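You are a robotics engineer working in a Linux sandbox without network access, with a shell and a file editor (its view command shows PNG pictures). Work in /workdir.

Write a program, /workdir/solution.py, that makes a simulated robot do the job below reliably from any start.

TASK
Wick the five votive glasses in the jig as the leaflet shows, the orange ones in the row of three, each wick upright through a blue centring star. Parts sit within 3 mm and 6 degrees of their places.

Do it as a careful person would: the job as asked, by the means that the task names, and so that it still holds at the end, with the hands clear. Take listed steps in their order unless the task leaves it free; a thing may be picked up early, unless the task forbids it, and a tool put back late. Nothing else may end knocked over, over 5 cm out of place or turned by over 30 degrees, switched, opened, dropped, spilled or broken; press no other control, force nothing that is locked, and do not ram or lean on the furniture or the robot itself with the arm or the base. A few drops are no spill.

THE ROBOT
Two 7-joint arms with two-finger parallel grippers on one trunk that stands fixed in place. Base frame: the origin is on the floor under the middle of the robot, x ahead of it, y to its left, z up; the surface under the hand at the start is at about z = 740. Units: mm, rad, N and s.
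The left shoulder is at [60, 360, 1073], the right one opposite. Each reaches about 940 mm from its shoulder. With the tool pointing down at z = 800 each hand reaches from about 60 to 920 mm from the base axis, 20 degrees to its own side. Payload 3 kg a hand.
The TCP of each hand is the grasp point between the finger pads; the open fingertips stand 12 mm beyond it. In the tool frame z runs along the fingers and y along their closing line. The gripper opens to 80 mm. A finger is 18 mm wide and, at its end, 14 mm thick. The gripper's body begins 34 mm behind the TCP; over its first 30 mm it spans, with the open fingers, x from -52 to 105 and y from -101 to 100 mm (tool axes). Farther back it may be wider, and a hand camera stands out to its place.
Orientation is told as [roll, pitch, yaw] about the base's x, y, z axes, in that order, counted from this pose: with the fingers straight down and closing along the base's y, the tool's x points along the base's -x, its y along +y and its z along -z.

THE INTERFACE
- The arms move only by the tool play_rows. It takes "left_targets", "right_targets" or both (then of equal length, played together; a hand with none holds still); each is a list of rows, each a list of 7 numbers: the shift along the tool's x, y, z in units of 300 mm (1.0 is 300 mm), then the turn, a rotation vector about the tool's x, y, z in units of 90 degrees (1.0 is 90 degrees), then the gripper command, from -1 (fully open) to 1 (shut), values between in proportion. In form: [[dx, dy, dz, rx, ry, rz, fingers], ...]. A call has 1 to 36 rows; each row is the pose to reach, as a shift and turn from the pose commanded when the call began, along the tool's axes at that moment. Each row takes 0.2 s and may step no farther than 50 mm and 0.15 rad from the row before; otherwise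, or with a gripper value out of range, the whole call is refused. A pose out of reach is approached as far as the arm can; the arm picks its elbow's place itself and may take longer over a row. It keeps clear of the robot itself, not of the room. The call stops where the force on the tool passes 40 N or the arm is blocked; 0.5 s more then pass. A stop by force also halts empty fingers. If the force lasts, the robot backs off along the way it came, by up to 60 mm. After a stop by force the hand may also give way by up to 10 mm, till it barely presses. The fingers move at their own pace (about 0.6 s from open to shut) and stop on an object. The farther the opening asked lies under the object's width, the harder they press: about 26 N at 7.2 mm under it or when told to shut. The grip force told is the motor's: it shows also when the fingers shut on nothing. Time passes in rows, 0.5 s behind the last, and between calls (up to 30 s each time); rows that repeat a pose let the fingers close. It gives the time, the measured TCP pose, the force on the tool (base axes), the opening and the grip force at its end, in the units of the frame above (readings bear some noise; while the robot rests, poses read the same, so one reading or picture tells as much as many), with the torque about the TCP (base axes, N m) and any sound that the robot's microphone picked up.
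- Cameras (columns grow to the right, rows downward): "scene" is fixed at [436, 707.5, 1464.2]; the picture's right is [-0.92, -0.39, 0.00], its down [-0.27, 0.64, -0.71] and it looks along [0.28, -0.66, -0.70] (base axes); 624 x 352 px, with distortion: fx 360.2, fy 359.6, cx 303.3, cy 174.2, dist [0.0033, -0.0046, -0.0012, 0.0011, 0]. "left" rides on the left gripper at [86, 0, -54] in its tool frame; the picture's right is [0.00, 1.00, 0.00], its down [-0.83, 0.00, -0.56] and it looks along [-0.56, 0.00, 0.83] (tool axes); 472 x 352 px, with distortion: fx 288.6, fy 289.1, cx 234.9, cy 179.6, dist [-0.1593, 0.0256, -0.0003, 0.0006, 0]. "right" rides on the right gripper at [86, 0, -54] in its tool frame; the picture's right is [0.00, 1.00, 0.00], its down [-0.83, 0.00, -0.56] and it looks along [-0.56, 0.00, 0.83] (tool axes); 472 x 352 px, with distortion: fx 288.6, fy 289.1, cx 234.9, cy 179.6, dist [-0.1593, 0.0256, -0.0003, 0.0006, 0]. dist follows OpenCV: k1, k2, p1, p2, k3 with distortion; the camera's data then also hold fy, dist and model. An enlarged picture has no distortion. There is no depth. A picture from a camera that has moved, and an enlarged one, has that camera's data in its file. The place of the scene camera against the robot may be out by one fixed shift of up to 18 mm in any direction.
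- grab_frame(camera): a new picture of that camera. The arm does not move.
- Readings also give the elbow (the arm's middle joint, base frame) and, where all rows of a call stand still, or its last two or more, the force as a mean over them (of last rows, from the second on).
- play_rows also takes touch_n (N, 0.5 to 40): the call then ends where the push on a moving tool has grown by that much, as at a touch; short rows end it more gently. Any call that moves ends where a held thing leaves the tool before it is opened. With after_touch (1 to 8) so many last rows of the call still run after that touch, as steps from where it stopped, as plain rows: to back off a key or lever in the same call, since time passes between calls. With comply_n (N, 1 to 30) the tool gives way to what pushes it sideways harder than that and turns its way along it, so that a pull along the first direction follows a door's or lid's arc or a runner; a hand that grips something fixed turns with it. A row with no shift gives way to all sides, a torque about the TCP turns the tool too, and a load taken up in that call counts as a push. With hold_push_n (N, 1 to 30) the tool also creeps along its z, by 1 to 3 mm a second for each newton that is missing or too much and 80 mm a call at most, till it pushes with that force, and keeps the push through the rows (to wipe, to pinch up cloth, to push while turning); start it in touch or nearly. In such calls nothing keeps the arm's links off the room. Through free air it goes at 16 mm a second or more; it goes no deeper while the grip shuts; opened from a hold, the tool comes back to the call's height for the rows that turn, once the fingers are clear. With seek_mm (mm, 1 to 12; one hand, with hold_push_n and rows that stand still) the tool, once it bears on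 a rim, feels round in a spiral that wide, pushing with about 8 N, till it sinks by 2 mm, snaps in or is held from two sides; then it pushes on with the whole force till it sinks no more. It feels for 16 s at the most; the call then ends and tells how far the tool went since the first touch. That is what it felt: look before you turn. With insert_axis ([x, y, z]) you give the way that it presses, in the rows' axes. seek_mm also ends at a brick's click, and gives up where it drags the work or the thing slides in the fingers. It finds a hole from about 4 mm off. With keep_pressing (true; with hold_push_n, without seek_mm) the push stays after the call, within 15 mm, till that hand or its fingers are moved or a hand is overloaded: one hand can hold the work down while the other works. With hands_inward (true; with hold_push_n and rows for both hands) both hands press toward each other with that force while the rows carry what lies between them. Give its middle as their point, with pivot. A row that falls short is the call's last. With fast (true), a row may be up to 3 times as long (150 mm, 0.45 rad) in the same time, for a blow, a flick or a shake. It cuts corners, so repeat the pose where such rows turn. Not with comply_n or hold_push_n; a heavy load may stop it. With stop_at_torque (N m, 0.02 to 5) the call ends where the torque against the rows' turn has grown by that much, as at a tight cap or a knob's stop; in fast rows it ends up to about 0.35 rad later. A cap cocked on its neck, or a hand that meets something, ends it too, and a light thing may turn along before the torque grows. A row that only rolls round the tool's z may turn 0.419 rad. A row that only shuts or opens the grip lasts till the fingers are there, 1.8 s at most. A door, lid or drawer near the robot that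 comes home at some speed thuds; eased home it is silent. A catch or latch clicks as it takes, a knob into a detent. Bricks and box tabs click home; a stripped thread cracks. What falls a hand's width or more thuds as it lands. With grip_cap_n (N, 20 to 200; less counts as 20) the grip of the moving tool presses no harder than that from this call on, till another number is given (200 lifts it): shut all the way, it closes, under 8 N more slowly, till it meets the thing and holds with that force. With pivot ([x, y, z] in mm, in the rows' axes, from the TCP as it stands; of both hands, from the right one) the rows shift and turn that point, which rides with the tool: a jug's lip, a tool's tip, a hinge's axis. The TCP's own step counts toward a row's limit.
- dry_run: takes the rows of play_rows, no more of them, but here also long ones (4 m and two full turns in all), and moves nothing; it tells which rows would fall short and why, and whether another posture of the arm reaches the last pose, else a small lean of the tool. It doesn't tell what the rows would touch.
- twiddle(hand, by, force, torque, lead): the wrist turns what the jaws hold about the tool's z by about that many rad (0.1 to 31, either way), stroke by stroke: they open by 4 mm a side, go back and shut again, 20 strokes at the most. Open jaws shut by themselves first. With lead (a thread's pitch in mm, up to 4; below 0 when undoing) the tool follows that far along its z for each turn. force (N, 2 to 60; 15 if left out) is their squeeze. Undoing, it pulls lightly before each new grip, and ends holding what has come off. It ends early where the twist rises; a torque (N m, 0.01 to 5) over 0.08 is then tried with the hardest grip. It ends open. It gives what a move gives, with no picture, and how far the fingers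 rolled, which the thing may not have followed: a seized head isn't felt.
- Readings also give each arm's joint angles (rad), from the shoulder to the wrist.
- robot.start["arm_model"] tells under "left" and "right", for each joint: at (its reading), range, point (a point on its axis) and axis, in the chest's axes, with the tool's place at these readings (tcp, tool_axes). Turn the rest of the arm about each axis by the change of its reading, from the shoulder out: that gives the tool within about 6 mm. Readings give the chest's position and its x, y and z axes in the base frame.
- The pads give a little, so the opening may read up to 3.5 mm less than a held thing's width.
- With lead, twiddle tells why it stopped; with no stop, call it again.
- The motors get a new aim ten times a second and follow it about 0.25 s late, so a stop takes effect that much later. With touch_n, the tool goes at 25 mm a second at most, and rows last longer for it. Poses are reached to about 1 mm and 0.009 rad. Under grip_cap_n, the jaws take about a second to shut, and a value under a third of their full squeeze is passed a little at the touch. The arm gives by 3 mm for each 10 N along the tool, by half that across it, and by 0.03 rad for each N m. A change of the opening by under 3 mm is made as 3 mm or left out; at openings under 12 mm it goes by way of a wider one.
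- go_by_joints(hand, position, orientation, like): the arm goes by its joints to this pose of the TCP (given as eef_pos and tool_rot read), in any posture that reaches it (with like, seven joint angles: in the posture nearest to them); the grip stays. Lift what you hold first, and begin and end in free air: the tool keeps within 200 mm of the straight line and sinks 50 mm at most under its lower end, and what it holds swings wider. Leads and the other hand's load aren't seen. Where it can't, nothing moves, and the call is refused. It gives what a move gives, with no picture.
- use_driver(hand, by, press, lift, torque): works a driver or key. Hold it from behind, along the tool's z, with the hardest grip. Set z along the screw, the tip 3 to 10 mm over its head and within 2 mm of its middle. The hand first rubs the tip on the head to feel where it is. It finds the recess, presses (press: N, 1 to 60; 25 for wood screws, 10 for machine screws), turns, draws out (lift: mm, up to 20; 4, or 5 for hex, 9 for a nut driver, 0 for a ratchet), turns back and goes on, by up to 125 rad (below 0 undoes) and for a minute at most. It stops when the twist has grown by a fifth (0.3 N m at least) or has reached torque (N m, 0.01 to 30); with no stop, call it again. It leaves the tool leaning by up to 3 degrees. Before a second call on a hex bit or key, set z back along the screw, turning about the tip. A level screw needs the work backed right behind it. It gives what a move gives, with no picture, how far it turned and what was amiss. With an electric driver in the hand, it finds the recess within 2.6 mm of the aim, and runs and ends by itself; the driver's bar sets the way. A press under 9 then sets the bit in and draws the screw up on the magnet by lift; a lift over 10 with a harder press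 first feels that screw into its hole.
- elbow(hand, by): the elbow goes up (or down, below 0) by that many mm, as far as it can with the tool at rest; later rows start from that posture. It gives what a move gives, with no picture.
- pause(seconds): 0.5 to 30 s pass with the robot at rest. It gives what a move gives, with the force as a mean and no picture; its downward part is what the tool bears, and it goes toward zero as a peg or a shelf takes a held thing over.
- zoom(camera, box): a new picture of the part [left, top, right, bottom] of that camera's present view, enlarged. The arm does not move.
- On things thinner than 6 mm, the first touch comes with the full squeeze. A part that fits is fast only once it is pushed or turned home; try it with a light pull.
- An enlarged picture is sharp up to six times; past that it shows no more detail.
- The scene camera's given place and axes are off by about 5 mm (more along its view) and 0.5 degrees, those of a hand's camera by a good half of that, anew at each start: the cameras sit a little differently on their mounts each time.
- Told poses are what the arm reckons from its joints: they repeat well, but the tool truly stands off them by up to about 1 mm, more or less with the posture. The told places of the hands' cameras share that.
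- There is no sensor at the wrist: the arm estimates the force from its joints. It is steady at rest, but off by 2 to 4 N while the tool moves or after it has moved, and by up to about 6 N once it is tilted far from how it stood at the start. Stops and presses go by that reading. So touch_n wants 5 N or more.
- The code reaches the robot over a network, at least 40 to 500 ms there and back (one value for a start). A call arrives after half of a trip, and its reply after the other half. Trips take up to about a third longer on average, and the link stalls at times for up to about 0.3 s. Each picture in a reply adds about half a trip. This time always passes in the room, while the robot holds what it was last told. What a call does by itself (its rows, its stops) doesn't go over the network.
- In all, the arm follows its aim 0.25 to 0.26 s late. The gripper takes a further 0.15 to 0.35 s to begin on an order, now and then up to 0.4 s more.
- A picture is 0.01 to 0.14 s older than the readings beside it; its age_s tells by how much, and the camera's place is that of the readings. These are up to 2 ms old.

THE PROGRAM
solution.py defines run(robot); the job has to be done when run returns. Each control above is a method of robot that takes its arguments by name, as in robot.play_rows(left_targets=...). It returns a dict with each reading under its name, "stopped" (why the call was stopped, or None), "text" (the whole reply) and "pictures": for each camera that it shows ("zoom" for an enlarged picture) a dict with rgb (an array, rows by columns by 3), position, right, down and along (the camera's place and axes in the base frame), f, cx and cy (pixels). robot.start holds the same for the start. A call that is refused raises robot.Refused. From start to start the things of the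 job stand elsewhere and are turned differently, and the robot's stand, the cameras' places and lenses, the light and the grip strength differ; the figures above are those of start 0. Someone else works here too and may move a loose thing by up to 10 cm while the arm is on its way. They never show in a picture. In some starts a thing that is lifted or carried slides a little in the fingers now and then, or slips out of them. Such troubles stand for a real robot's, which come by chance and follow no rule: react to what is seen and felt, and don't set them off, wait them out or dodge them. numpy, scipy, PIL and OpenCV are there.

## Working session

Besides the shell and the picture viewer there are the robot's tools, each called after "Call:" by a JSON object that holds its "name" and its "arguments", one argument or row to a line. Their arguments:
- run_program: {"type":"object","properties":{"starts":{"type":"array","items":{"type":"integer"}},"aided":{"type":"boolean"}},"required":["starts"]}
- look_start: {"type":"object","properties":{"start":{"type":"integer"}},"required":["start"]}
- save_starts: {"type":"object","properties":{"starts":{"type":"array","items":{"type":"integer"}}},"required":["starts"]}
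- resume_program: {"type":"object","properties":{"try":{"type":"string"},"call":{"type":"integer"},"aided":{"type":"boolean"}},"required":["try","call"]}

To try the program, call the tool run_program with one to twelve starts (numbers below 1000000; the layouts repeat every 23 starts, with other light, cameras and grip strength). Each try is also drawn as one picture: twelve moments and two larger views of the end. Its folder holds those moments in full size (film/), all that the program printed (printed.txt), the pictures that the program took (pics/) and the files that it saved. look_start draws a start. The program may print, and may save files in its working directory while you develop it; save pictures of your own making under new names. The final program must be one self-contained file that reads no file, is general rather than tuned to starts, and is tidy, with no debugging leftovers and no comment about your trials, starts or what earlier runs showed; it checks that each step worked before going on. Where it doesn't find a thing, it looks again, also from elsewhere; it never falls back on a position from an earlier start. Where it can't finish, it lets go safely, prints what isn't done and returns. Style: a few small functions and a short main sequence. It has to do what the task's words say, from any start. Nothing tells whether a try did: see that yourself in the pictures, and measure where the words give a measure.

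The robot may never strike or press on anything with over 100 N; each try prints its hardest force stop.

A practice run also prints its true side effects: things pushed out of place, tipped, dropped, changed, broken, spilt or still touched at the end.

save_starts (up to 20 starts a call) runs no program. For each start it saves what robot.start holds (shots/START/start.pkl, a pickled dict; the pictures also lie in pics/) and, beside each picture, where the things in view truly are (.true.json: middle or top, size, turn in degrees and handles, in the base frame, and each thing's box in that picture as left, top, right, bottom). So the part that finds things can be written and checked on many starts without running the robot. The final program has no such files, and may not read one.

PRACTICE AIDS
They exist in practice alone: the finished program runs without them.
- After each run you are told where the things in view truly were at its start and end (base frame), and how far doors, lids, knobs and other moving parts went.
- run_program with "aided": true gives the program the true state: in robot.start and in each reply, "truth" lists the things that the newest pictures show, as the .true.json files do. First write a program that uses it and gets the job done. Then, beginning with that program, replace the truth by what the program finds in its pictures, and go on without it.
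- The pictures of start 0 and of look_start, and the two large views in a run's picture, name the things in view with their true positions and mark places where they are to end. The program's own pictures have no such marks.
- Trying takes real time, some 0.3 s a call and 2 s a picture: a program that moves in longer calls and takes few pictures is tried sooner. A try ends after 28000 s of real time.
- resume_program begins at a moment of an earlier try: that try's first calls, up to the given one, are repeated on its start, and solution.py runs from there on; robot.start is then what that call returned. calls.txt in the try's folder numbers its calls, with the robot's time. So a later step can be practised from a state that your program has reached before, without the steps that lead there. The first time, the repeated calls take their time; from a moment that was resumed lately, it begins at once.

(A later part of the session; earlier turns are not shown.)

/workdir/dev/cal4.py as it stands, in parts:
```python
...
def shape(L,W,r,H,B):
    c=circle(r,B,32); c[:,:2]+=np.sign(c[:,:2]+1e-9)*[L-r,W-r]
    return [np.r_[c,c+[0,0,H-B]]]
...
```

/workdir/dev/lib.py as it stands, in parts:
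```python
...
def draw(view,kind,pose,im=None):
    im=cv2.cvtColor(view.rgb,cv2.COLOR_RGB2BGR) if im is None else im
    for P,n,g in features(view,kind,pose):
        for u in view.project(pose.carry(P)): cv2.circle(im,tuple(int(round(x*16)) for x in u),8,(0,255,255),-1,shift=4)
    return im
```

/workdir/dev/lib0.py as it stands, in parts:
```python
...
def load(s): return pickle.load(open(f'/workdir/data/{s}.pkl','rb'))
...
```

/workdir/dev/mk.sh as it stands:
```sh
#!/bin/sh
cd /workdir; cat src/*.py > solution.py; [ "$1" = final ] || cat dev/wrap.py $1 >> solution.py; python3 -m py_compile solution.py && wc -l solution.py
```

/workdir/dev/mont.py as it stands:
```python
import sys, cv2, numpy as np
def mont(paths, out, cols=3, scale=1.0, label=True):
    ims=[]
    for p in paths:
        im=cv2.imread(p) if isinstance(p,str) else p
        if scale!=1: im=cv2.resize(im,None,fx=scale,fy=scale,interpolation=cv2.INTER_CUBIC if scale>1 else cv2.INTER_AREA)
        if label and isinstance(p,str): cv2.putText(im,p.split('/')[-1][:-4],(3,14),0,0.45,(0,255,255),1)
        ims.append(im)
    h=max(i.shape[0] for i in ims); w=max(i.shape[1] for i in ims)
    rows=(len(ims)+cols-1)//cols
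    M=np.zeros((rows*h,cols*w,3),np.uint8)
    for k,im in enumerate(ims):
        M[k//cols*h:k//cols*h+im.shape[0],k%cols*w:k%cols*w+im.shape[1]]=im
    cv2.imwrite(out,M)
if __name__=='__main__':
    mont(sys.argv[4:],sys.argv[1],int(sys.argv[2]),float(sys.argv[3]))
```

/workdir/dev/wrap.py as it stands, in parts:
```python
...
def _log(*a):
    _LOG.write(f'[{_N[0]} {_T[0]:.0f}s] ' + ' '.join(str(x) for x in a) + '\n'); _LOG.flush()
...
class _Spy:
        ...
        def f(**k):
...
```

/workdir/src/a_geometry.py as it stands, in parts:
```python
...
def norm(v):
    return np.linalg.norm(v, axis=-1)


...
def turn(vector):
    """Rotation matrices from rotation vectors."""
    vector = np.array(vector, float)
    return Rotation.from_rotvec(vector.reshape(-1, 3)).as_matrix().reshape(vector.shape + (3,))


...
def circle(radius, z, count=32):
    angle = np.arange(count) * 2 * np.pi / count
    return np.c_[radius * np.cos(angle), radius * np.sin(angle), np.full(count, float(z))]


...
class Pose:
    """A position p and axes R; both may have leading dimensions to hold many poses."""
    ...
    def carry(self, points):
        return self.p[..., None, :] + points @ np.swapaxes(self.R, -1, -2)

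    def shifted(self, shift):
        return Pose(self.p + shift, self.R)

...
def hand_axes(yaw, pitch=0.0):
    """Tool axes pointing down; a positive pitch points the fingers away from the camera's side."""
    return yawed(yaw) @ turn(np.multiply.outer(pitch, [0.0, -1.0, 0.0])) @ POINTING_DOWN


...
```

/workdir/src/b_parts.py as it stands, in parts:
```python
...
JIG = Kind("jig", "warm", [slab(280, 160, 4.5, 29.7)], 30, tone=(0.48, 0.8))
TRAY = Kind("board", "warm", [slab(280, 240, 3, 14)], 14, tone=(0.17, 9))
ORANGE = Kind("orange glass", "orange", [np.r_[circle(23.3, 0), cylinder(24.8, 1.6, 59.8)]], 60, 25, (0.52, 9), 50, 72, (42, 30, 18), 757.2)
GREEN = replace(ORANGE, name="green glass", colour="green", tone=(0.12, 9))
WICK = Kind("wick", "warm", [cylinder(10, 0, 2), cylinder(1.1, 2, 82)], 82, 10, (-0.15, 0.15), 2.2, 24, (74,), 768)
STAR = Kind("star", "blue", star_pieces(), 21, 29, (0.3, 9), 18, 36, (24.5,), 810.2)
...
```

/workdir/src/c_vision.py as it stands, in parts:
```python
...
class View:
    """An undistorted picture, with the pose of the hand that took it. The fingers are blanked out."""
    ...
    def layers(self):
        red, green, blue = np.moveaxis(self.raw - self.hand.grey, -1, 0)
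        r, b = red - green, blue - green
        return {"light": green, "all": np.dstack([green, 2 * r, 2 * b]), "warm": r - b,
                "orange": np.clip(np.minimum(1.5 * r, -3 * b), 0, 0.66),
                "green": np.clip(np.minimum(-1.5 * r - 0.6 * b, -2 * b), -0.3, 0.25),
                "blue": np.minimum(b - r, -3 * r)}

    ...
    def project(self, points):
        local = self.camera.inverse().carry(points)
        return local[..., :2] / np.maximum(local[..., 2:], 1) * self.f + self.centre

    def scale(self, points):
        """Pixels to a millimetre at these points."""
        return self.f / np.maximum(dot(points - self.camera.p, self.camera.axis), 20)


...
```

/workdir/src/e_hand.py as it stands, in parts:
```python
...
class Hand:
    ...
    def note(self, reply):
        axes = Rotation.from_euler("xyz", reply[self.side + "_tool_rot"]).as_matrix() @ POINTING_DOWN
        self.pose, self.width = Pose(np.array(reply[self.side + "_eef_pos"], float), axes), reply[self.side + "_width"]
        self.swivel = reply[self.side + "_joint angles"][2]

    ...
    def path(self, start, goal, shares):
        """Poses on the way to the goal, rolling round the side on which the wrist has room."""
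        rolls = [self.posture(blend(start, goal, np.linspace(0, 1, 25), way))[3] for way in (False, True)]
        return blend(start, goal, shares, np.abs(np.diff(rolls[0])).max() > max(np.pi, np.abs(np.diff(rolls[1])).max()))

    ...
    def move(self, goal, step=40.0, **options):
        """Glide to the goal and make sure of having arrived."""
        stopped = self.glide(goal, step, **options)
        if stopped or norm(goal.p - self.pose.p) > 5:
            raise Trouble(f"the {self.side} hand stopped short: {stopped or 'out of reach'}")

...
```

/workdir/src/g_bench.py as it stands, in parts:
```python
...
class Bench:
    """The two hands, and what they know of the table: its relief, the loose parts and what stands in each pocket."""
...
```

```bash
cd /workdir && grep '^\[1\(3[7-9]\|4[0-6]\|5[2-4]\|6[0-9]\) .*   \. ' runs/011_start3/log.txt | sed -e 's/F \[[^]]*\]//' -e 's/  */ /g' | cut -c1-150; head -c 600 runs/011_start3/calls.txt; echo; dev/lg 011_start1 'ADVANCE slot 3' | grep -v 'play\|recognise.*\(wick\|star\)\|board' | cut -c1-200 | head -70
```

```text
[137 227s] . play r 18 [580.7, 176.3, 890.3] [ 0. -6. 60.] w 80.0 q [ 0.5 0.8 0.4 1.4 -0.4 0.9 -0.1] 
[139 230s] . play r 11 [552.2, 226.0, 891.6] [-0. -6. -0.] w 80.0 q [ 0.8 0.9 0.2 1.2 -0.3 1. 1. ] 
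[141 236s] . play r 22 [591.8, 226.2, 900.2] [-12. 6. 141.] w 80.0 q [ 0.5 0.9 0.6 1.2 -0.7 0.9 -1.3] 
[142 237s] . elbo r 0 [592.1, 225.8, 900.0] [-12. 6. 141.] w 80.0 q [ 0.7 0.9 0.2 1.3 -0.3 0.8 -1.4] {'hand': 'right', 'by': 100} 
[143 240s] . play r 11 [610.3, 225.1, 903.6] [ -0. 17. -150.] w 80.0 q [ 0.6 0.9 0.4 1.3 -0.6 0.8 -2.6] 
[145 245s] . play r 20 [607.0, 197.4, 841.9] [ -6. -20. 97.] w 72.0 q [ 0.6 0.9 0.2 1.4 0.1 0.6 -1. ] 
[146 246s] . play r 3 [606.2, 198.0, 808.1] [ -6. -20. 98.] w 72.0 q [ 0.6 1. 0.3 1.4 0.1 0.5 -1. ] 
[152 254s] . play r 5 [608.8, 212.7, 873.2] [ -6. -20. 98.] w 48.9 q [ 0.6 0.9 0.3 1.3 0. 0.6 -1. ] 
[153 258s] . play r 16 [440.1, 59.5, 872.6] [ -1. 70. 119.] w 48.9 q [ 1.3 0.8 -0.2 1.7 -0.8 1.6 -0.6] 
[154 259s] . play r 4 [440.2, 60.4, 794.2] [ -1. 70. 119.] w 48.9 q [ 1.3 1. -0.2 1.6 -0.7 1.5 -0.6] 
[160 266s] . play r 3 [439.7, 59.7, 780.8] [ 1. 71. 120.] w 61.9 q [ 1.3 1. -0.2 1.5 -0.7 1.5 -0.6] 
[161 267s] . play r 4 [440.0, 59.2, 846.7] [ 0. 71. 120.] w 61.9 q [ 1.3 0.9 -0.2 1.6 -0.7 1.6 -0.6] 
[162 272s] . play r 22 [433.9, -235.8, 995.9] [-24. 6. 42.] w 61.9 q [ 0.9 -0.4 -0.5 2.7 -0.8 1. 0.2] STOP stopped in row 16 (right hand): the arm was
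[163 273s] . play r 10 [433.1, -246.0, 1002.1] [-23. 4. 40.] w 61.9 q [ 0.9 -0.4 -0.5 2.7 -0.8 1. 0.2] STOP stopped in row 3 (right hand): the arm was
1 2.0 s play_rows
2 3.9 s play_rows
3 4.0 s zoom
4 6.2 s play_rows
5 6.3 s zoom
6 8.2 s play_rows
7 8.2 s zoom
8 10.5 s play_rows
9 10.6 s zoom
10 12.4 s play_rows
11 12.5 s zoom
12 14.6 s play_rows
13 16.6 s play_rows
14 16.6 s zoom
15 18.5 s play_rows
16 18.6 s zoom
17 20.4 s play_rows
18 20.5 s zoom
19 22.5 s play_rows
20 22.6 s zoom
21 24.7 s play_rows
22 24.8 s zoom
23 27.1 s play_rows
24 27.1 s zoom
25 29.6 s play_rows
26 29.7 s zoom
27 34.4 s play_rows
28 34.5 s zoom
29 38.4 s play_rows
30 39.4 s elbow
31 39.5 s zoom
32 45.2 s play_rows
33 47.1 s play_rows
34 50.0 s play_rows
35 50.1 s 
[141 221s] ADVANCE slot 3 count 1
[145 227s] fit#59 jig v [45, 46] [656.3 121.6 740 ] ax[0 0 100] yaw-7.0 d [0.4 -0.1 0 ] q0.76
[145 227s] recognise#60 green glass v [45, 46] [604.1 87.3 769.2] ax[-2.3 9.3 99.5] yaw-55.9 d [-0.6 -0.3 12 ] q0.12
[149 235s]  elbo l 0 [615.8, 410.7, 917.8] [0 6 45] w 79.7 F [-0.2, -0.1, 0.3] {'hand': 'left', 'by': 100} 
[153 242s] recognise#61 green glass v [47, 48, 49] [636.3 427.6 754.7] ax[-0.3 0 100 ] yaw-34.5 d [0.5 1.1 -0.6] q0.91
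[153 242s] PICK left green glass [636.3 427.6 754.7] ax[-0.3 0 100 ] yaw-34.5 tool [636.2 427.7 796.7] ax[0.3 -0 -100 ] yaw145.5 theta 0
[155 247s] fit#62 green glass v [50] [635.9 427.9 754.7] ax[-0.3 0 100 ] yaw-34.5 d [-0.3 0.3 0 ] q0.92
[158 252s] PUT left 24 goals [604.7 87.6 757.2] ax[0 0 100] yaw-7.0
[162 258s] fit#63 green glass v [51] [605.1 86.9 780.8] ax[-0.7 3.7 99.9] yaw-82.2 d [0 -0.1 -0.8] q0.82
[162 258s] fit#64 green glass v [51] [605.1 86.9 780.8] ax[-0.7 3.8 99.9] yaw-82.2 d [-1.4 10.2 -2.1] q0.86
[162 258s] fit#65 green glass v [51] [605.1 86.9 780.8] ax[-0.7 3.8 99.9] yaw-82.2 d [1.4 -10.4 -2.1] q0.85
[162 258s] HOLD green glass foot moved [-0.1 0 0.8] turn [0 -2.1 0 ]
[165 263s] ADVANCE slot 3 count 1
[173 274s] fit#66 jig v [52, 53] [656.4 121.2 740 ] ax[0 0 100] yaw-7.0 d [0.5 -0.5 0 ] q0.69
[173 274s] recognise#67 green glass v [52, 53] [607 83.2 756.6] ax[-4.3 8.9 99.5] yaw23.9 d [2.2 -4 -0.6] q0.64
[179 284s] recognise#68 green glass v [54, 55, 56] [604.4 83.3 756.8] ax[1 8.8 99.6] yaw17.3 d [-2.6 0.1 0.2] q0.59
[179 284s] !! TROUBLE in advance the green glass is not where it was seen
[179 284s] RECOVER 
[188 299s]  elbo l 0 [688.8, 479.9, 1099.2] [-0 20 0] w 80.0 F [0.8, -0.8, 1.2] {'hand': 'left', 'by': 100} 
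[202 314s] fit#69 jig v [62, 63, 64, 65, 66] [656.4 120.7 740 ] ax[0 0 100] yaw-7.0 d [0 0 0] q0.74
[202 314s] fit#70 jig v [57, 58, 59, 60, 61] [655.9 121.7 740 ] ax[0 0 100] yaw-7.0 d [0 0 0] q0.78
[202 314s] recognise#73 green glass v [58, 59, 60, 61] [657.8 531.2 751.6] ax[-0.4 46.6 88.5] yaw-6.4 d [1.8 -16.8 -5.4] q0.52
[202 314s] ADVANCE slot 3 count 1
[207 329s] fit#91 jig v [67, 68] [656.1 121.2 740 ] ax[0 0 100] yaw-7.0 d [0.2 -0.4 0 ] q0.78
[207 329s] recognise#92 green glass v [67, 68] [608 83.8 756.4] ax[-6.6 7.7 99.5] yaw46.7 d [3.4 -3.4 -0.8] q0.63
[213 338s] recognise#93 green glass v [69, 70, 71] [601.1 84.7 757.2] ax[7.7 7.3 99.4] yaw132.3 d [-6.9 0.8 0.8] q0.61
[213 338s] PICK left green glass [601.1 84.7 757.2] ax[7.7 7.3 99.4] yaw132.3 tool [604.3 87.8 799 ] ax[-7.7 -7.3 -99.4] yaw72.4 theta 0
[215 345s]  elbo l 0 [607.6, 89.9, 847.9] [-3 -5 -105] w 72.0 F [0.2, -0.9, 1.4] {'hand': 'left', 'by': 100} 
[218 347s] fit#94 green glass v [72] [600.1 82.1 757.2] ax[7.7 7.3 99.4] yaw132.3 d [-1 -2.6 0 ] q0.63
[222 353s] PUT left 24 goals [604.6 87.3 757.2] ax[0 0 100] yaw-7.0
[226 358s] fit#95 green glass v [73] [602.9 90.9 779.9] ax[1.2 -2.4 100 ] yaw173.1 d [-1.4 3.3 -1.8] q0.57
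[226 358s] fit#96 green glass v [73] [602.9 90.8 779.9] ax[1.1 -2.1 100 ] yaw173.1 d [-5.4 12.8 -3.1] q0.57
[226 358s] fit#97 green glass v [73] [602.4 91.9 780.7] ax[2.7 -5.8 99.8] yaw173.1 d [2.2 -5.2 -2.3] q0.58
[226 358s] HOLD green glass foot moved [4.7 -0 1 ] turn [-0 3.8 0 ]
[230 363s] !! TROUBLE in put the green glass did not go down all the way
[230 363s] !! TROUBLE in advance the green glass did not go down all the way
[230 363s] RECOVER 
[234 366s] fit#98 green glass v [74] [604.6 85.9 768.7] ax[-1.7 5.4 99.8] yaw172.6 d [0.5 -1.3 -0.6] q0.64
[234 366s] fit#99 green glass v [74] [604.6 86 768.7] ax[-1.5 4.9 99.9] yaw172.6 d [-3.6 8.7 -1.4] q0.61
[234 366s] fit#100 green glass v [74] [604.6 86.1 768.7] ax[-1.5 4.9 99.9] yaw172.6 d [4.6 -11 -2.4] q0.61
[234 366s] HOLD green glass foot moved [-1.4 -0 0.7] turn [0 -3.2 -0 ]
[234 366s] PUT left 120 goals [440 0 740] ax[0 0 100] yaw0.0
[238 371s] fit#101 green glass v [75] [439.4 -121 751.4] ax[-0.2 0.1 100 ] yaw134.7 d [-0.1 -0.2 -0 ] q0.68
[238 371s] fit#102 green glass v [75] [439.4 -120.9 751.4] ax[-0.2 -0.1 100 ] yaw134.7 d [2.8 10.4 -0.6] q0.69
[238 371s] fit#103 green glass v [75] [439.4 -121 751.4] ax[-0.1 0.4 100 ] yaw134.7 d [-2.9 -10.6 -2.1] q0.68
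[238 371s] HOLD green glass foot moved [-0.2 -0 0 ] turn [-0 0 -0]
[268 409s] fit#104 jig v [81, 82, 83, 84, 85] [656.4 120.7 740 ] ax[0 0 100] yaw-7.0 d [0 0 0] q0.76
[268 409s] fit#105 jig v [76, 77, 78, 79, 80] [655.9 121.7 740 ] ax[0 0 100] yaw-7.0 d [0 0 0] q0.82
[268 409s] recognise#108 green glass v [76, 77, 81, 85] [443.1 -120.6 740.6] ax[-0.8 0.5 100 ] yaw-18.1 d [3.1 -0.6 -16.4] q0.48
[268 409s] recognise#109 green glass v [77, 78, 79, 80] [657.4 529.5 754.1] ax[-1 49 87.2] yaw-140.9 d [1.4 -18.5 -2.9] q0.62
[268 409s] ADVANCE slot 3 count 1
[273 425s] fit#127 jig v [86, 87] [655.8 121.3 740 ] ax[0 0 100] yaw-7.0 d [-0.1 -0.4 0 ] q0.82
[273 425s] recognise#128 green glass v [86, 87] [607.4 87.6 766.4] ax[-12.6 -11.4 98.6] yaw-15.3 d [3.1 0.3 9.2] q0.11
[275 428s]  elbo l 0 [466.4, -109.9, 903.3] [-0 6 -150] w 80.0 F [0.8, 0.1, 2.0] {'hand': 'left', 'by': 100} 
[280 436s] recognise#129 green glass v [88, 89, 90] [442.2 -120.1 741 ] ax[0.1 0 100 ] yaw168.8 d [-0.9 0.5 0.3] q0.96
[280 436s] PICK left green glass [442.2 -120.1 741 ] ax[0.1 0 100 ] yaw168.8 tool [442.2 -120.1 783 ] ax[-0.1 -0 -100 ] yaw78.8 theta 0
[282 440s] fit#130 green glass v [91] [441.3 -120.1 741 ] ax[0.1 0 100 ] yaw168.8 d [-0.9 -0 0 ] q0.08
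[282 440s] !! TROUBLE in pick the green glass has been moved
[282 440s] !! TROUBLE in advance the green glass has been moved
[282 440s] CRASH Traceback (most recent call last):
 File "solution.py", line 990, in build
 if advance(bench, slot, count):
 ~~~~~~~^^^^^^^^^^^^^^^^^^^^
 File "solution.py", line 1054, in g
 try: return f(*a, **k)
 ~^^^^^^^^^
 File "solution.py", line 980, in advance
 shift(bench, stack[layer] or min(spare, key=lambda part: part.pose.tilt + 0.1 * part.pose.p[0]), hand, places[layer])
 ~~~~~^^^^^^^^^^^^^^^^^^^^^^^^^^^^^^^^^^^^^^^^^^^^^^^^^^^^^^^^^^^^^^^^^^^^^^^^^^^^^^^^^^^^^^^^^^^^^^^^^^^^^^^^^^^^^^^^
 File "solution.py", line 928, in shift
```

View /workdir/runs/011_start3/film.png

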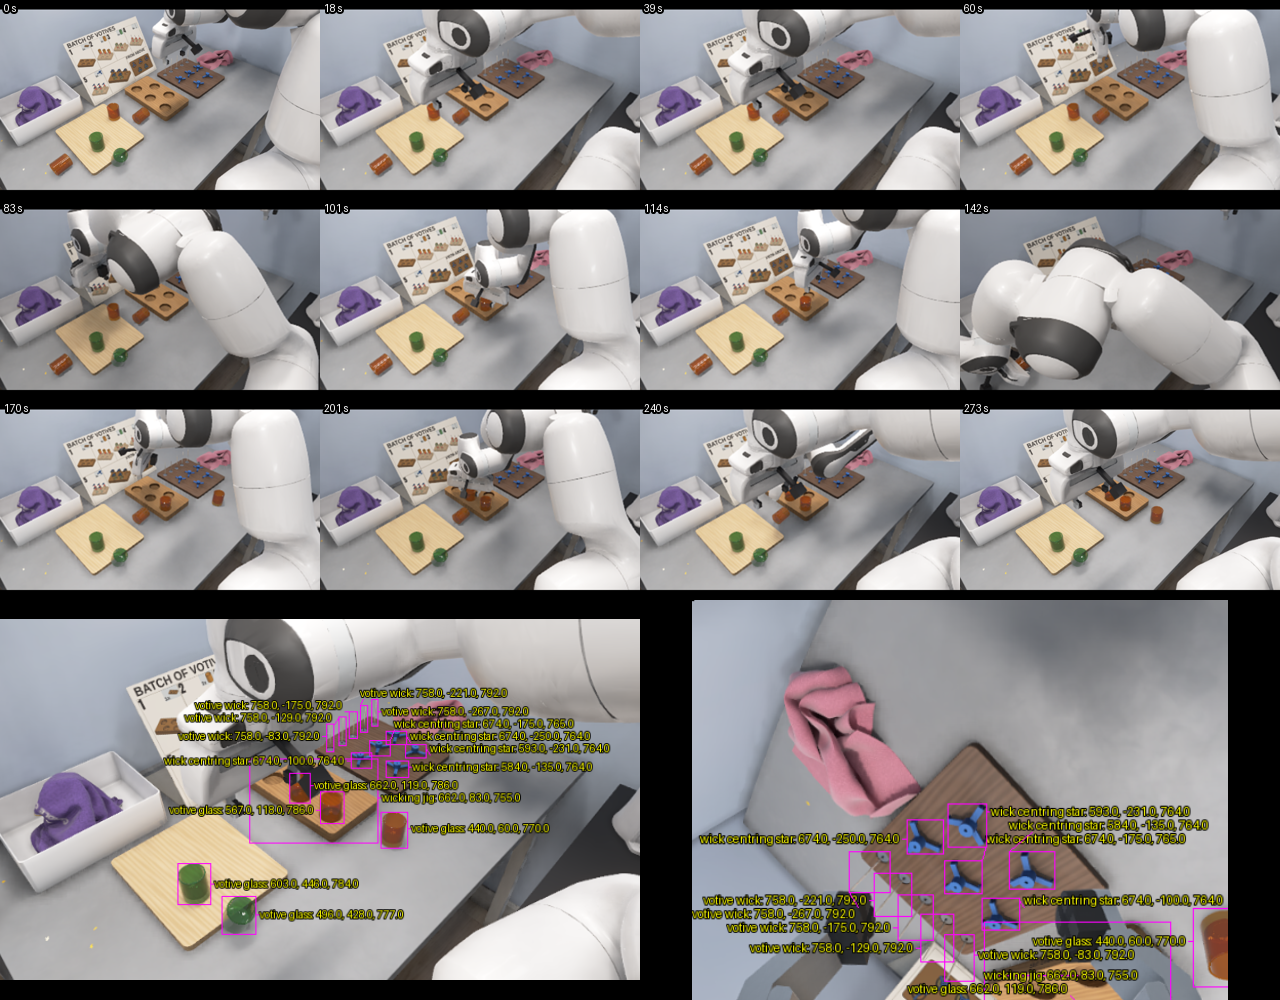

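```bash
cd /workdir && ls shots | tr '\n' ' '; cat > dev/fk.py <<'EOF'
from lib import *
S=pickle.load(open('/workdir/shots/3/start.pkl','rb'))
def fk(side,q,S=S):
    m=S['arm_model'][side]; T=Pose(np.zeros(3),np.eye(3)); pts=[]
    for i in range(7):
        p=np.array(m['point'][i]); R=turn(np.array(m['axis'][i])*(q[i]-m['at'][i]))
        pts.append(T.carry(p[None])[0]+S['chest position'])
        T=T@Pose(p-R@p,R)
    tool=T@Pose(np.array(m['tcp']),np.array(m['tool_axes']).T)
    return np.array(pts),tool.shifted(np.array(S['chest position']))
if __name__=='__main__':
    for q in ([0.9,-0.4,-0.5,2.7,-0.8,1.,0.2],[-1.7,0.3,2.1,2.3,-0.4,0.9,-0.8],[-0.5,-0.6,0.3,2.6,0.2,1.1,-0.3],[-0.4,0.1,0.6,1.8,0,1.6,.2],[0.1,-0.6,-0.2,2.6,-0.1,1.1,0]):
        P,t=fk('right',q); print(q,'elbow',P[3].round(0),'wrist',P[5].round(0),'tcp',t.p.round(0))
    print(S['arm_model']['right']['range'])
EOF
cd dev; python3 fk.py
```

```text
0 1 10 11 12 13 14 15 16 17 18 19 2 3 4 5 6 7 8 9 [0.9, -0.4, -0.5, 2.7, -0.8, 1.0, 0.2] elbow [  56. -429. 1392.] wrist [ 341. -254. 1186.] tcp [ 428. -272.  980.]
[-1.7, 0.3, 2.1, 2.3, -0.4, 0.9, -0.8] elbow [ 124. -422. 1387.] wrist [ 444. -240. 1252.] tcp [ 544. -187. 1058.]
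[-0.5, -0.6, 0.3, 2.6, 0.2, 1.1, -0.3] elbow [ -28. -284. 1378.] wrist [ 338. -394. 1287.] tcp [ 427. -422. 1082.]
[-0.4, 0.1, 0.6, 1.8, 0, 1.6, 0.2] elbow [ 170. -356. 1380.] wrist [ 552. -277. 1341.] tcp [ 563. -262. 1117.]
[0.1, -0.6, -0.2, 2.6, -0.1, 1.1, 0] elbow [ -50. -387. 1379.] wrist [ 333. -403. 1292.] tcp [ 428. -401. 1088.]
[[-2.86234, 2.86234], [-1.72788, 1.72788], [-2.86234, 2.86234], [0.10472, 3.03687], [-2.86234, 2.86234], [-0.57596, 3.12414], [-3.64774, 2.07694]]
```

```bash
cd /workdir && ls runs/011_start3/film; python3 - <<'EOF'
import cv2,glob
import numpy as np
fs=[f'/workdir/shots/{s}/pics/000_right.png' for s in (1,3,4,6)]
import os
print([os.path.exists(f) for f in fs])
ims=[cv2.imread(f) for f in fs if os.path.exists(f)]
sc=[cv2.resize(cv2.imread(f.replace('right','scene')),(472,266)) for f in fs if os.path.exists(f)]
cv2.imwrite('/tmp/a.png',np.vstack([np.hstack(ims),np.hstack(sc)]))
EOF
```

```text
00_0s.png
01_18s.png
02_39s.png
03_60s.png
04_83s.png
05_101s.png
06_114s.png
07_142s.png
08_170s.png
09_201s.png
10_240s.png
11_273s.png
[True, True, True, True]
```

View /tmp/a.png

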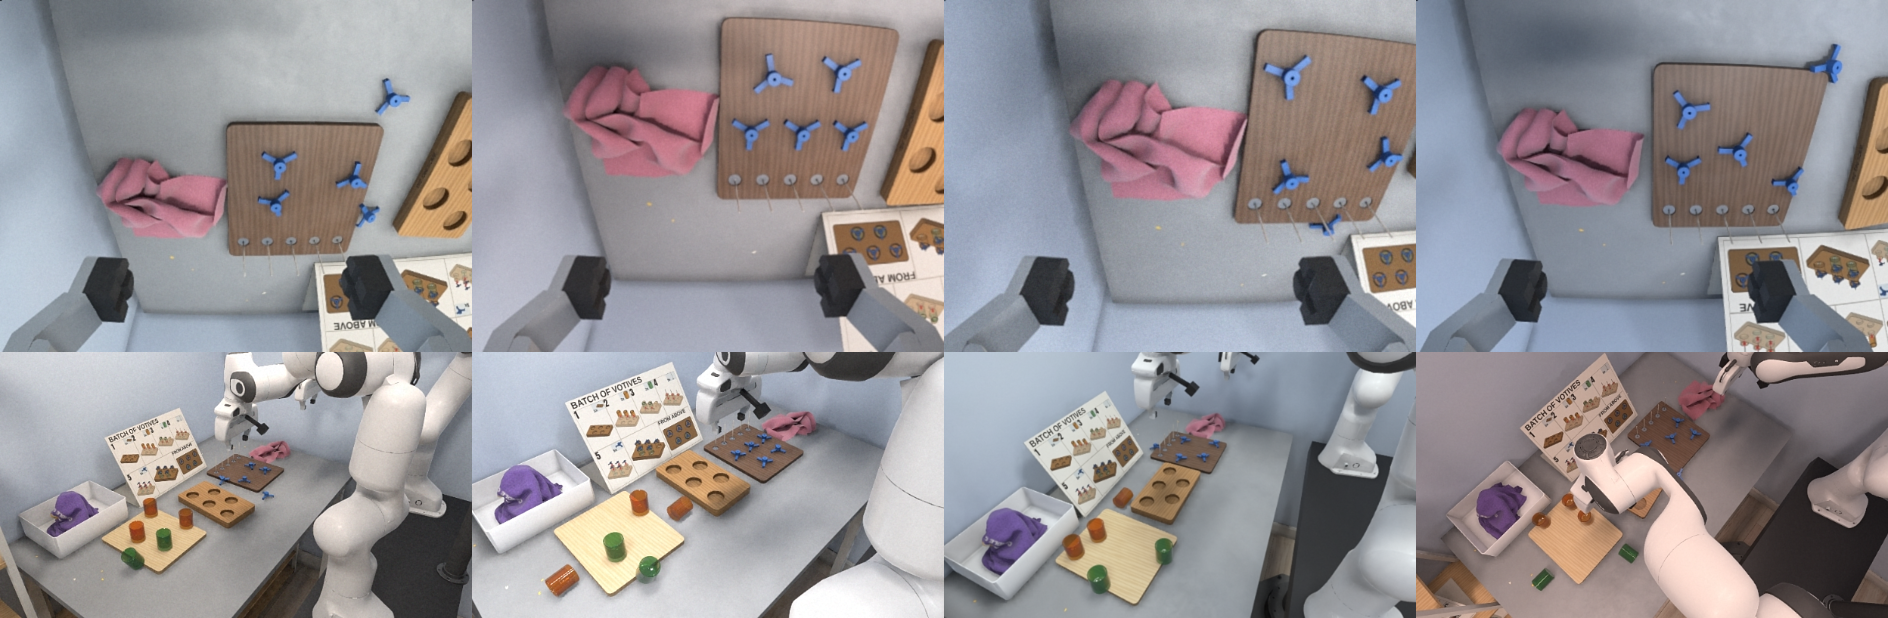

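```bash
cd /workdir && cat > /tmp/x1.py <<'EOF'

def _run(robot):
    b = Bench(robot); h = b.right
    def st(tag, r):
        _log(tag, np.round(r['right_joint angles'],2), r['right_elbow'], r['right_eef_pos'], np.degrees(r['right_tool_rot']).round(1))
    b.left.move(Pose(np.array([430,400,1080.]),hand_axes(0.)))
    h.move(Pose(np.array([650,0,1000.]),hand_axes(0.)))
    def roll(a,step):
        n=int(abs(a)/step)+1
        r=robot.play_rows(right_targets=[[0,0,0,0,0,a*(k+1)/n/(np.pi/2),-1] for k in range(n)]); h.note(r); st(f'roll {a}',r); return r
    roll(-2.4,0.4); roll(2.4,0.4); roll(-2.4,0.12); r=roll(2.4,0.12)
    for dq in (0.5,-0.5,0,0):
        q=list(r['right_joint angles']); w=h.pose.p-h.shoulder
        q[0]=float(np.arctan2(w[1],w[0]))-dq*0.8; q[2]=dq
        r=robot.go_by_joints(hand='right',position=r['right_eef_pos'],orientation=r['right_tool_rot'],like=q); h.note(r); st(f'joints {dq}',r)
        _log(r['text'][:200].replace('\n','|'))
    r=robot.go_by_joints(hand='right',position=[600,-250,1000],orientation=[0,0,1.5],like=[0.2,0.1,0,2.0,0,0.9,-1.3]); h.note(r); st('far',r)
    r=robot.go_by_joints(hand='right',position=[620,150,1000],orientation=[0,0,-0.5],like=[0.7,0.7,0,1.3,0,1.1,1.3]); h.note(r); st('far',r)
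    r=robot.go_by_joints(hand='right',position=[620,150,1000],orientation=[0,0,3.0],like=[0.7,0.7,0,1.3,0,1.1,-2.2]); h.note(r); st('far',r)
    r=robot.go_by_joints(hand='right',position=[520,-300,1050],orientation=[0,0,0],like=[0.1,-0.2,0,2.4,0,1.0,0.1]); h.note(r); st('far',r)
EOF
dev/mk.sh /tmp/x1.py
```

```text
1101 solution.py
```

Call:
{"name": "run_program", "arguments": {
  "starts": [1],
  "aided": true
}}

```text
start 1: the program ran to its end; ended at 40 s after 14 calls; force stops 0; side effects: none; picture: runs/012_start1/film.png
truly, at the start (base frame, mm): wicking jig middle [656.0, 122.0, 755.0], turned -7.0 degrees; votive glass middle [808.0, 323.0, 784.0], turned 8.0 degrees; votive wick middle [808.0, -83.0, 792.0], turned 90.0 degrees; wick centring star middle [745.0, -43.0, 761.0], turned -115.0 degrees; votive glass middle [739.0, 451.0, 784.0], turned -166.0 degrees; votive wick middle [808.0, -129.0, 792.0], turned 90.0 degrees; wick centring star middle [653.0, -88.0, 764.0], turned 87.0 degrees; votive glass middle [654.0, 299.0, 784.0], turned -106.0 degrees; votive wick middle [808.0, -175.0, 792.0], turned 90.0 degrees; wick centring star middle [705.0, -220.0, 765.0], turned 168.0 degrees; votive glass middle [657.0, 545.0, 777.0], turned 134.0 degrees; votive wick middle [808.0, -221.0, 792.0], turned 90.0 degrees; wick centring star middle [526.0, -48.0, 750.0], turned -1.0 degrees; votive glass middle [636.0, 428.0, 784.0], turned -115.0 degrees; votive wick middle [808.0, -267.0, 792.0], turned 90.0 degrees; wick centring star middle [634.0, -215.0, 764.0], turned -90.0 degrees
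truly, at the end (base frame, mm): wicking jig middle [656.0, 122.0, 755.0], turned -7.0 degrees; votive glass middle [808.0, 323.0, 784.0], turned 8.0 degrees; votive wick middle [808.0, -83.0, 792.0], turned 90.0 degrees; wick centring star middle [745.0, -43.0, 761.0], turned -115.0 degrees; votive glass middle [739.0, 451.0, 784.0], turned -166.0 degrees; votive wick middle [808.0, -129.0, 792.0], turned 90.0 degrees; wick centring star middle [653.0, -88.0, 764.0], turned 87.0 degrees; votive glass middle [654.0, 299.0, 784.0], turned -106.0 degrees; votive wick middle [808.0, -175.0, 792.0], turned 90.0 degrees; wick centring star middle [705.0, -220.0, 765.0], turned 168.0 degrees; votive glass middle [657.0, 545.0, 777.0], turned 134.0 degrees; votive wick middle [808.0, -221.0, 792.0], turned 90.0 degrees; wick centring star middle [526.0, -48.0, 750.0], turned -1.0 degrees; votive glass middle [636.0, 428.0, 784.0], turned -115.0 degrees; votive wick middle [808.0, -267.0, 792.0], turned 90.0 degrees; wick centring star middle [634.0, -215.0, 764.0], turned -90.0 degrees
```

```bash
cd /workdir && grep -v '   \. ' runs/012_start1/log.txt | cut -c1-260
```

```text
[3 7s] roll -2.4 [ 0.06  0.59  0.62  1.54 -0.36  1.14 -1.66] [288.1, -298.9, 1299.0] [649.8, -0.2, 1000.6] [  0.    0.1 138.1]
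[4 9s] roll 2.4 [ 0.36  0.51  0.22  1.55 -0.12  1.09  0.62] [263.1, -262.8, 1309.9] [650.3, -0.5, 1000.3] [ 0.3 -0.1 -0.3]
[5 14s] roll -2.4 [ 0.05  0.58  0.63  1.54 -0.37  1.13 -1.65] [286.9, -300.1, 1300.2] [649.6, 0.0, 1000.8] [ -0.2   0.2 137.9]
[6 18s] roll 2.4 [ 0.36  0.51  0.23  1.55 -0.13  1.09  0.62] [263.1, -262.9, 1309.8] [649.9, -0.1, 1000.5] [ 0.2 -0.2 -0.3]
[7 19s] joints 0.5 [ 0.22  0.53  0.41  1.55 -0.23  1.1   0.68] [272.9, -279.0, 1307.2] [649.6, -0.0, 1000.1] [ 0.1 -0.2  0. ]
[7 19s] t: 19.4|left_eef_pos: [430.3, 399.7, 1080.4]|left_tool_rot: [0.0, 0.0, 0.0]|left_ft_force: [0.3, -0.3, 1.0]|left_torque: [0.07, 0.06, -0.09]|left_width: 80.0|left_gripper_force: 0.0|left_joint angles:
[8 21s] joints -0.5 [ 0.72  0.51 -0.21  1.55  0.12  1.1   0.48] [239.8, -225.1, 1310.1] [649.5, 0.2, 1000.1] [ 0.2  0.1 -0.2]
[8 21s] t: 21.2|left_eef_pos: [430.2, 399.7, 1080.4]|left_tool_rot: [0.0, 0.0, 0.0]|left_ft_force: [0.6, -0.4, 1.9]|left_torque: [0.08, 0.04, -0.07]|left_width: 80.0|left_gripper_force: 0.0|left_joint angles:
[9 22s] joints 0 [ 0.58  0.5  -0.03  1.55  0.02  1.09  0.54] [248.7, -240.1, 1311.2] [649.4, 0.5, 1000.0] [ 0.1  0.  -0.2]
[9 22s] t: 22.3|left_eef_pos: [430.3, 399.8, 1080.3]|left_tool_rot: [0.0, 0.0, 0.0]|left_ft_force: [0.9, -0.3, 1.6]|left_torque: [0.11, 0.08, -0.06]|left_width: 80.0|left_gripper_force: 0.0|left_joint angles:
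[10 23s] joints 0 [ 0.58  0.5  -0.04  1.55  0.02  1.09  0.54] [248.7, -240.1, 1311.2] [649.4, 0.3, 999.9] [ 0.1  0.1 -0.2]
[10 23s] t: 23.1|left_eef_pos: [430.3, 399.7, 1080.3]|left_tool_rot: [0.0, 0.0, 0.0]|left_ft_force: [0.9, -0.5, 1.6]|left_torque: [0.14, 0.09, -0.05]|left_width: 80.0|left_gripper_force: 0.1|left_joint angles:
[11 26s] far [ 0.18  0.09  0.02  2.15 -0.    0.9  -1.3 ] [168.0, -338.9, 1379.9] [600.1, -250.1, 1000.4] [ 0.   0.1 86.1]
[12 31s] far [ 0.8   0.77 -0.09  1.1   0.07  1.27  1.21] [260.9, -166.1, 1242.0] [620.3, 150.3, 999.8] [ -0.1   0.1 -28.6]
[13 36s] far [ 0.71  0.76  0.04  1.11 -0.02  1.26 -2.25] [268.0, -175.9, 1244.0] [620.0, 149.2, 999.6] [ -0.1  -0.2 171.9]
[14 40s] far [ 0.12 -0.22  0.01  2.38  0.01  0.99  0.12] [70.0, -358.1, 1399.0] [520.5, -300.1, 1049.8] [ 0.3  0.  -0.2]
[14 40s] END cpu 0
```

```bash
cd /workdir && cat >> dev/lib.py <<'EOF'
KINDS={k.name:k for k in (JIG,TRAY,ORANGE,GREEN,WICK,STAR)}
class Run:
    def __init__(s,name):
        s.D=D=pickle.load(open(f'/workdir/runs/{name}/data.pkl','rb')); s.H={}
        for side,h in D['hands'].items():
            s.H[side]=types.SimpleNamespace(side=side,grey=h['grey'],mount=Pose(h['mp'],h['mR']),told_mount=Pose(h['tp'],h['tR']),jig=h['jig'] and Pose(*h['jig']))
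        s.ev=D['ev']
    def view(s,i):
        v=s.D['views'][i]; h=s.H[v['side']]; h.pose=Pose(v['p'],v['R']); h.width=v['width']
        rgb=cv2.imdecode(v['png'],1); w=View(h,dict(rgb=rgb,f=v['f'],cx=v['cx'],cy=v['cy'])); w.rgb=rgb; w.truth=v['truth']; w.id=i; return w
    def event(s,n):
        e=s.ev[n]; return [s.view(i) for i in e['views']],KINDS[e['kind']],Pose(e['p0'],e['R0']),Pose(e['p'],e['R']),e['q']
def layer_im(v,name,lo,hi):
    return cv2.cvtColor((np.clip((np.nan_to_num(v.layers[name])-lo)/(hi-lo),0,1)*255).astype(np.uint8),cv2.COLOR_GRAY2BGR)
def sheet(ims,cols,path='/tmp/a.png',scale=1):
    ims=[cv2.resize(i,None,fx=scale,fy=scale,interpolation=cv2.INTER_AREA) if scale!=1 else i for i in ims]
    h=max(i.shape[0] for i in ims); w=max(i.shape[1] for i in ims); rows=-(-len(ims)//cols)
    o=np.zeros((rows*h,cols*w,3),np.uint8)
    for k,i in enumerate(ims): o[k//cols*h:k//cols*h+i.shape[0],k%cols*w:k%cols*w+i.shape[1]]=i
    cv2.imwrite(path,o)
def near(truth,name,p):
    c=[t for t in truth or [] if name in t['name']]
    return min(c,key=lambda t:norm(np.array(t['centre'])-p)) if c else None
EOF
cat > dev/show.py <<'EOF'
from lib import *
r=Run(sys.argv[1]); ims=[]
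for n in sys.argv[2:]:
    V,k,p0,p,q=r.event(int(n))
    for v in V[:3]: ims+= [draw(v,k,p)]+([draw(v,k,p,layer_im(v,k.colour,-0.3,0.7))] if k is not WICK else [cv2.cvtColor(v.rgb,cv2.COLOR_RGB2BGR)])
print(ims[0].shape)
sheet(ims,4,scale=400/ims[0].shape[1])
EOF
cd dev; python3 show.py 011_start1 67 68 63
```

```text
(351, 472, 3)
```

View /tmp/a.png

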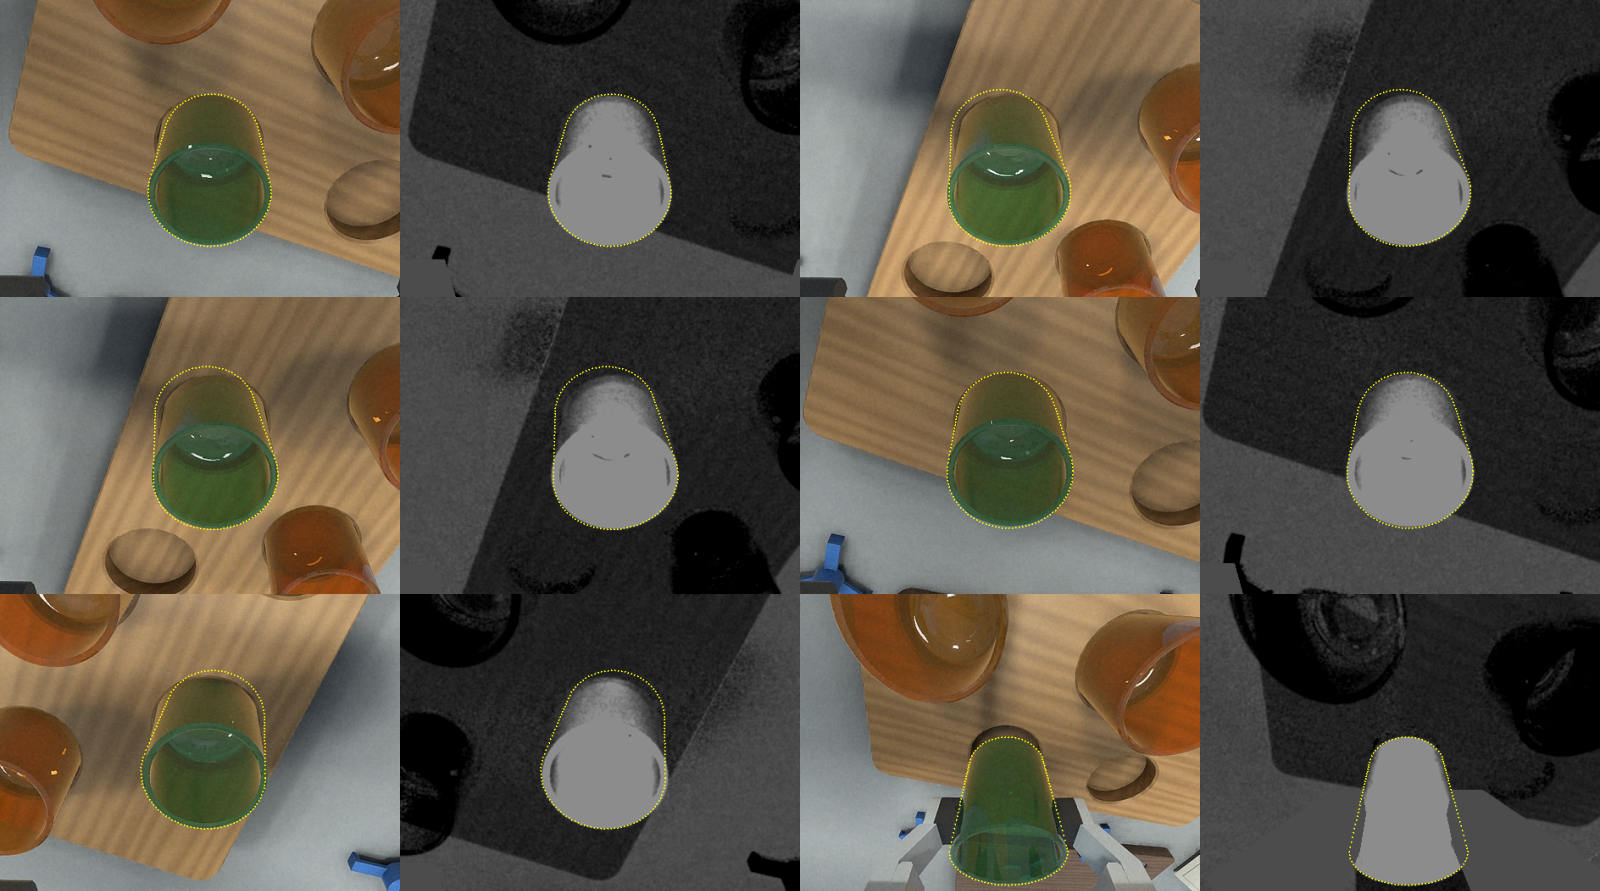

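```bash
cd /workdir && cat > dev/t16.py <<'EOF'
from lib import *
# radial profile across the rim, near side and far side
r=Run('011_start1'); r3=Run('011_start3'); ims=[]
for R,n,p in ((r,67,[604.6,87.3,757.2]),(r3,56,[662,120,757.2]),(r3,50,None),(r,63,None),(r3,36,None),(r3,59,None)):
    V,k,p0,pf,q=R.event(n)
    pose=Pose(np.array(p,float),np.eye(3)) if p else pf
    v=V[0]; im=cv2.cvtColor(v.rgb,cv2.COLOR_RGB2BGR)
    c=v.project(pose.carry(np.array([[0,0,60.]])))[0]; s=int(v.scale(pose.p+60*pose.axis)*32)
    im=cv2.copyMakeBorder(im,300,300,300,300,0); c=c+300
    crop=im[int(c[1])-s:int(c[1])+s,int(c[0])-s:int(c[0])+s]; crop=cv2.resize(crop,(500,500),interpolation=cv2.INTER_CUBIC)
    for rad in (22,25):
        for u in v.project(pose.carry(circle(rad,60,24))):
            w=(u+300-np.array([int(c[0])-s,int(c[1])-s])+0.5)*250/s
            cv2.circle(crop,tuple(int(x) for x in w),2,(255,255,0),-1)
    ims.append(crop)
sheet(ims,3)
EOF
cd dev; python3 t16.py
```

```text
(no output)
```

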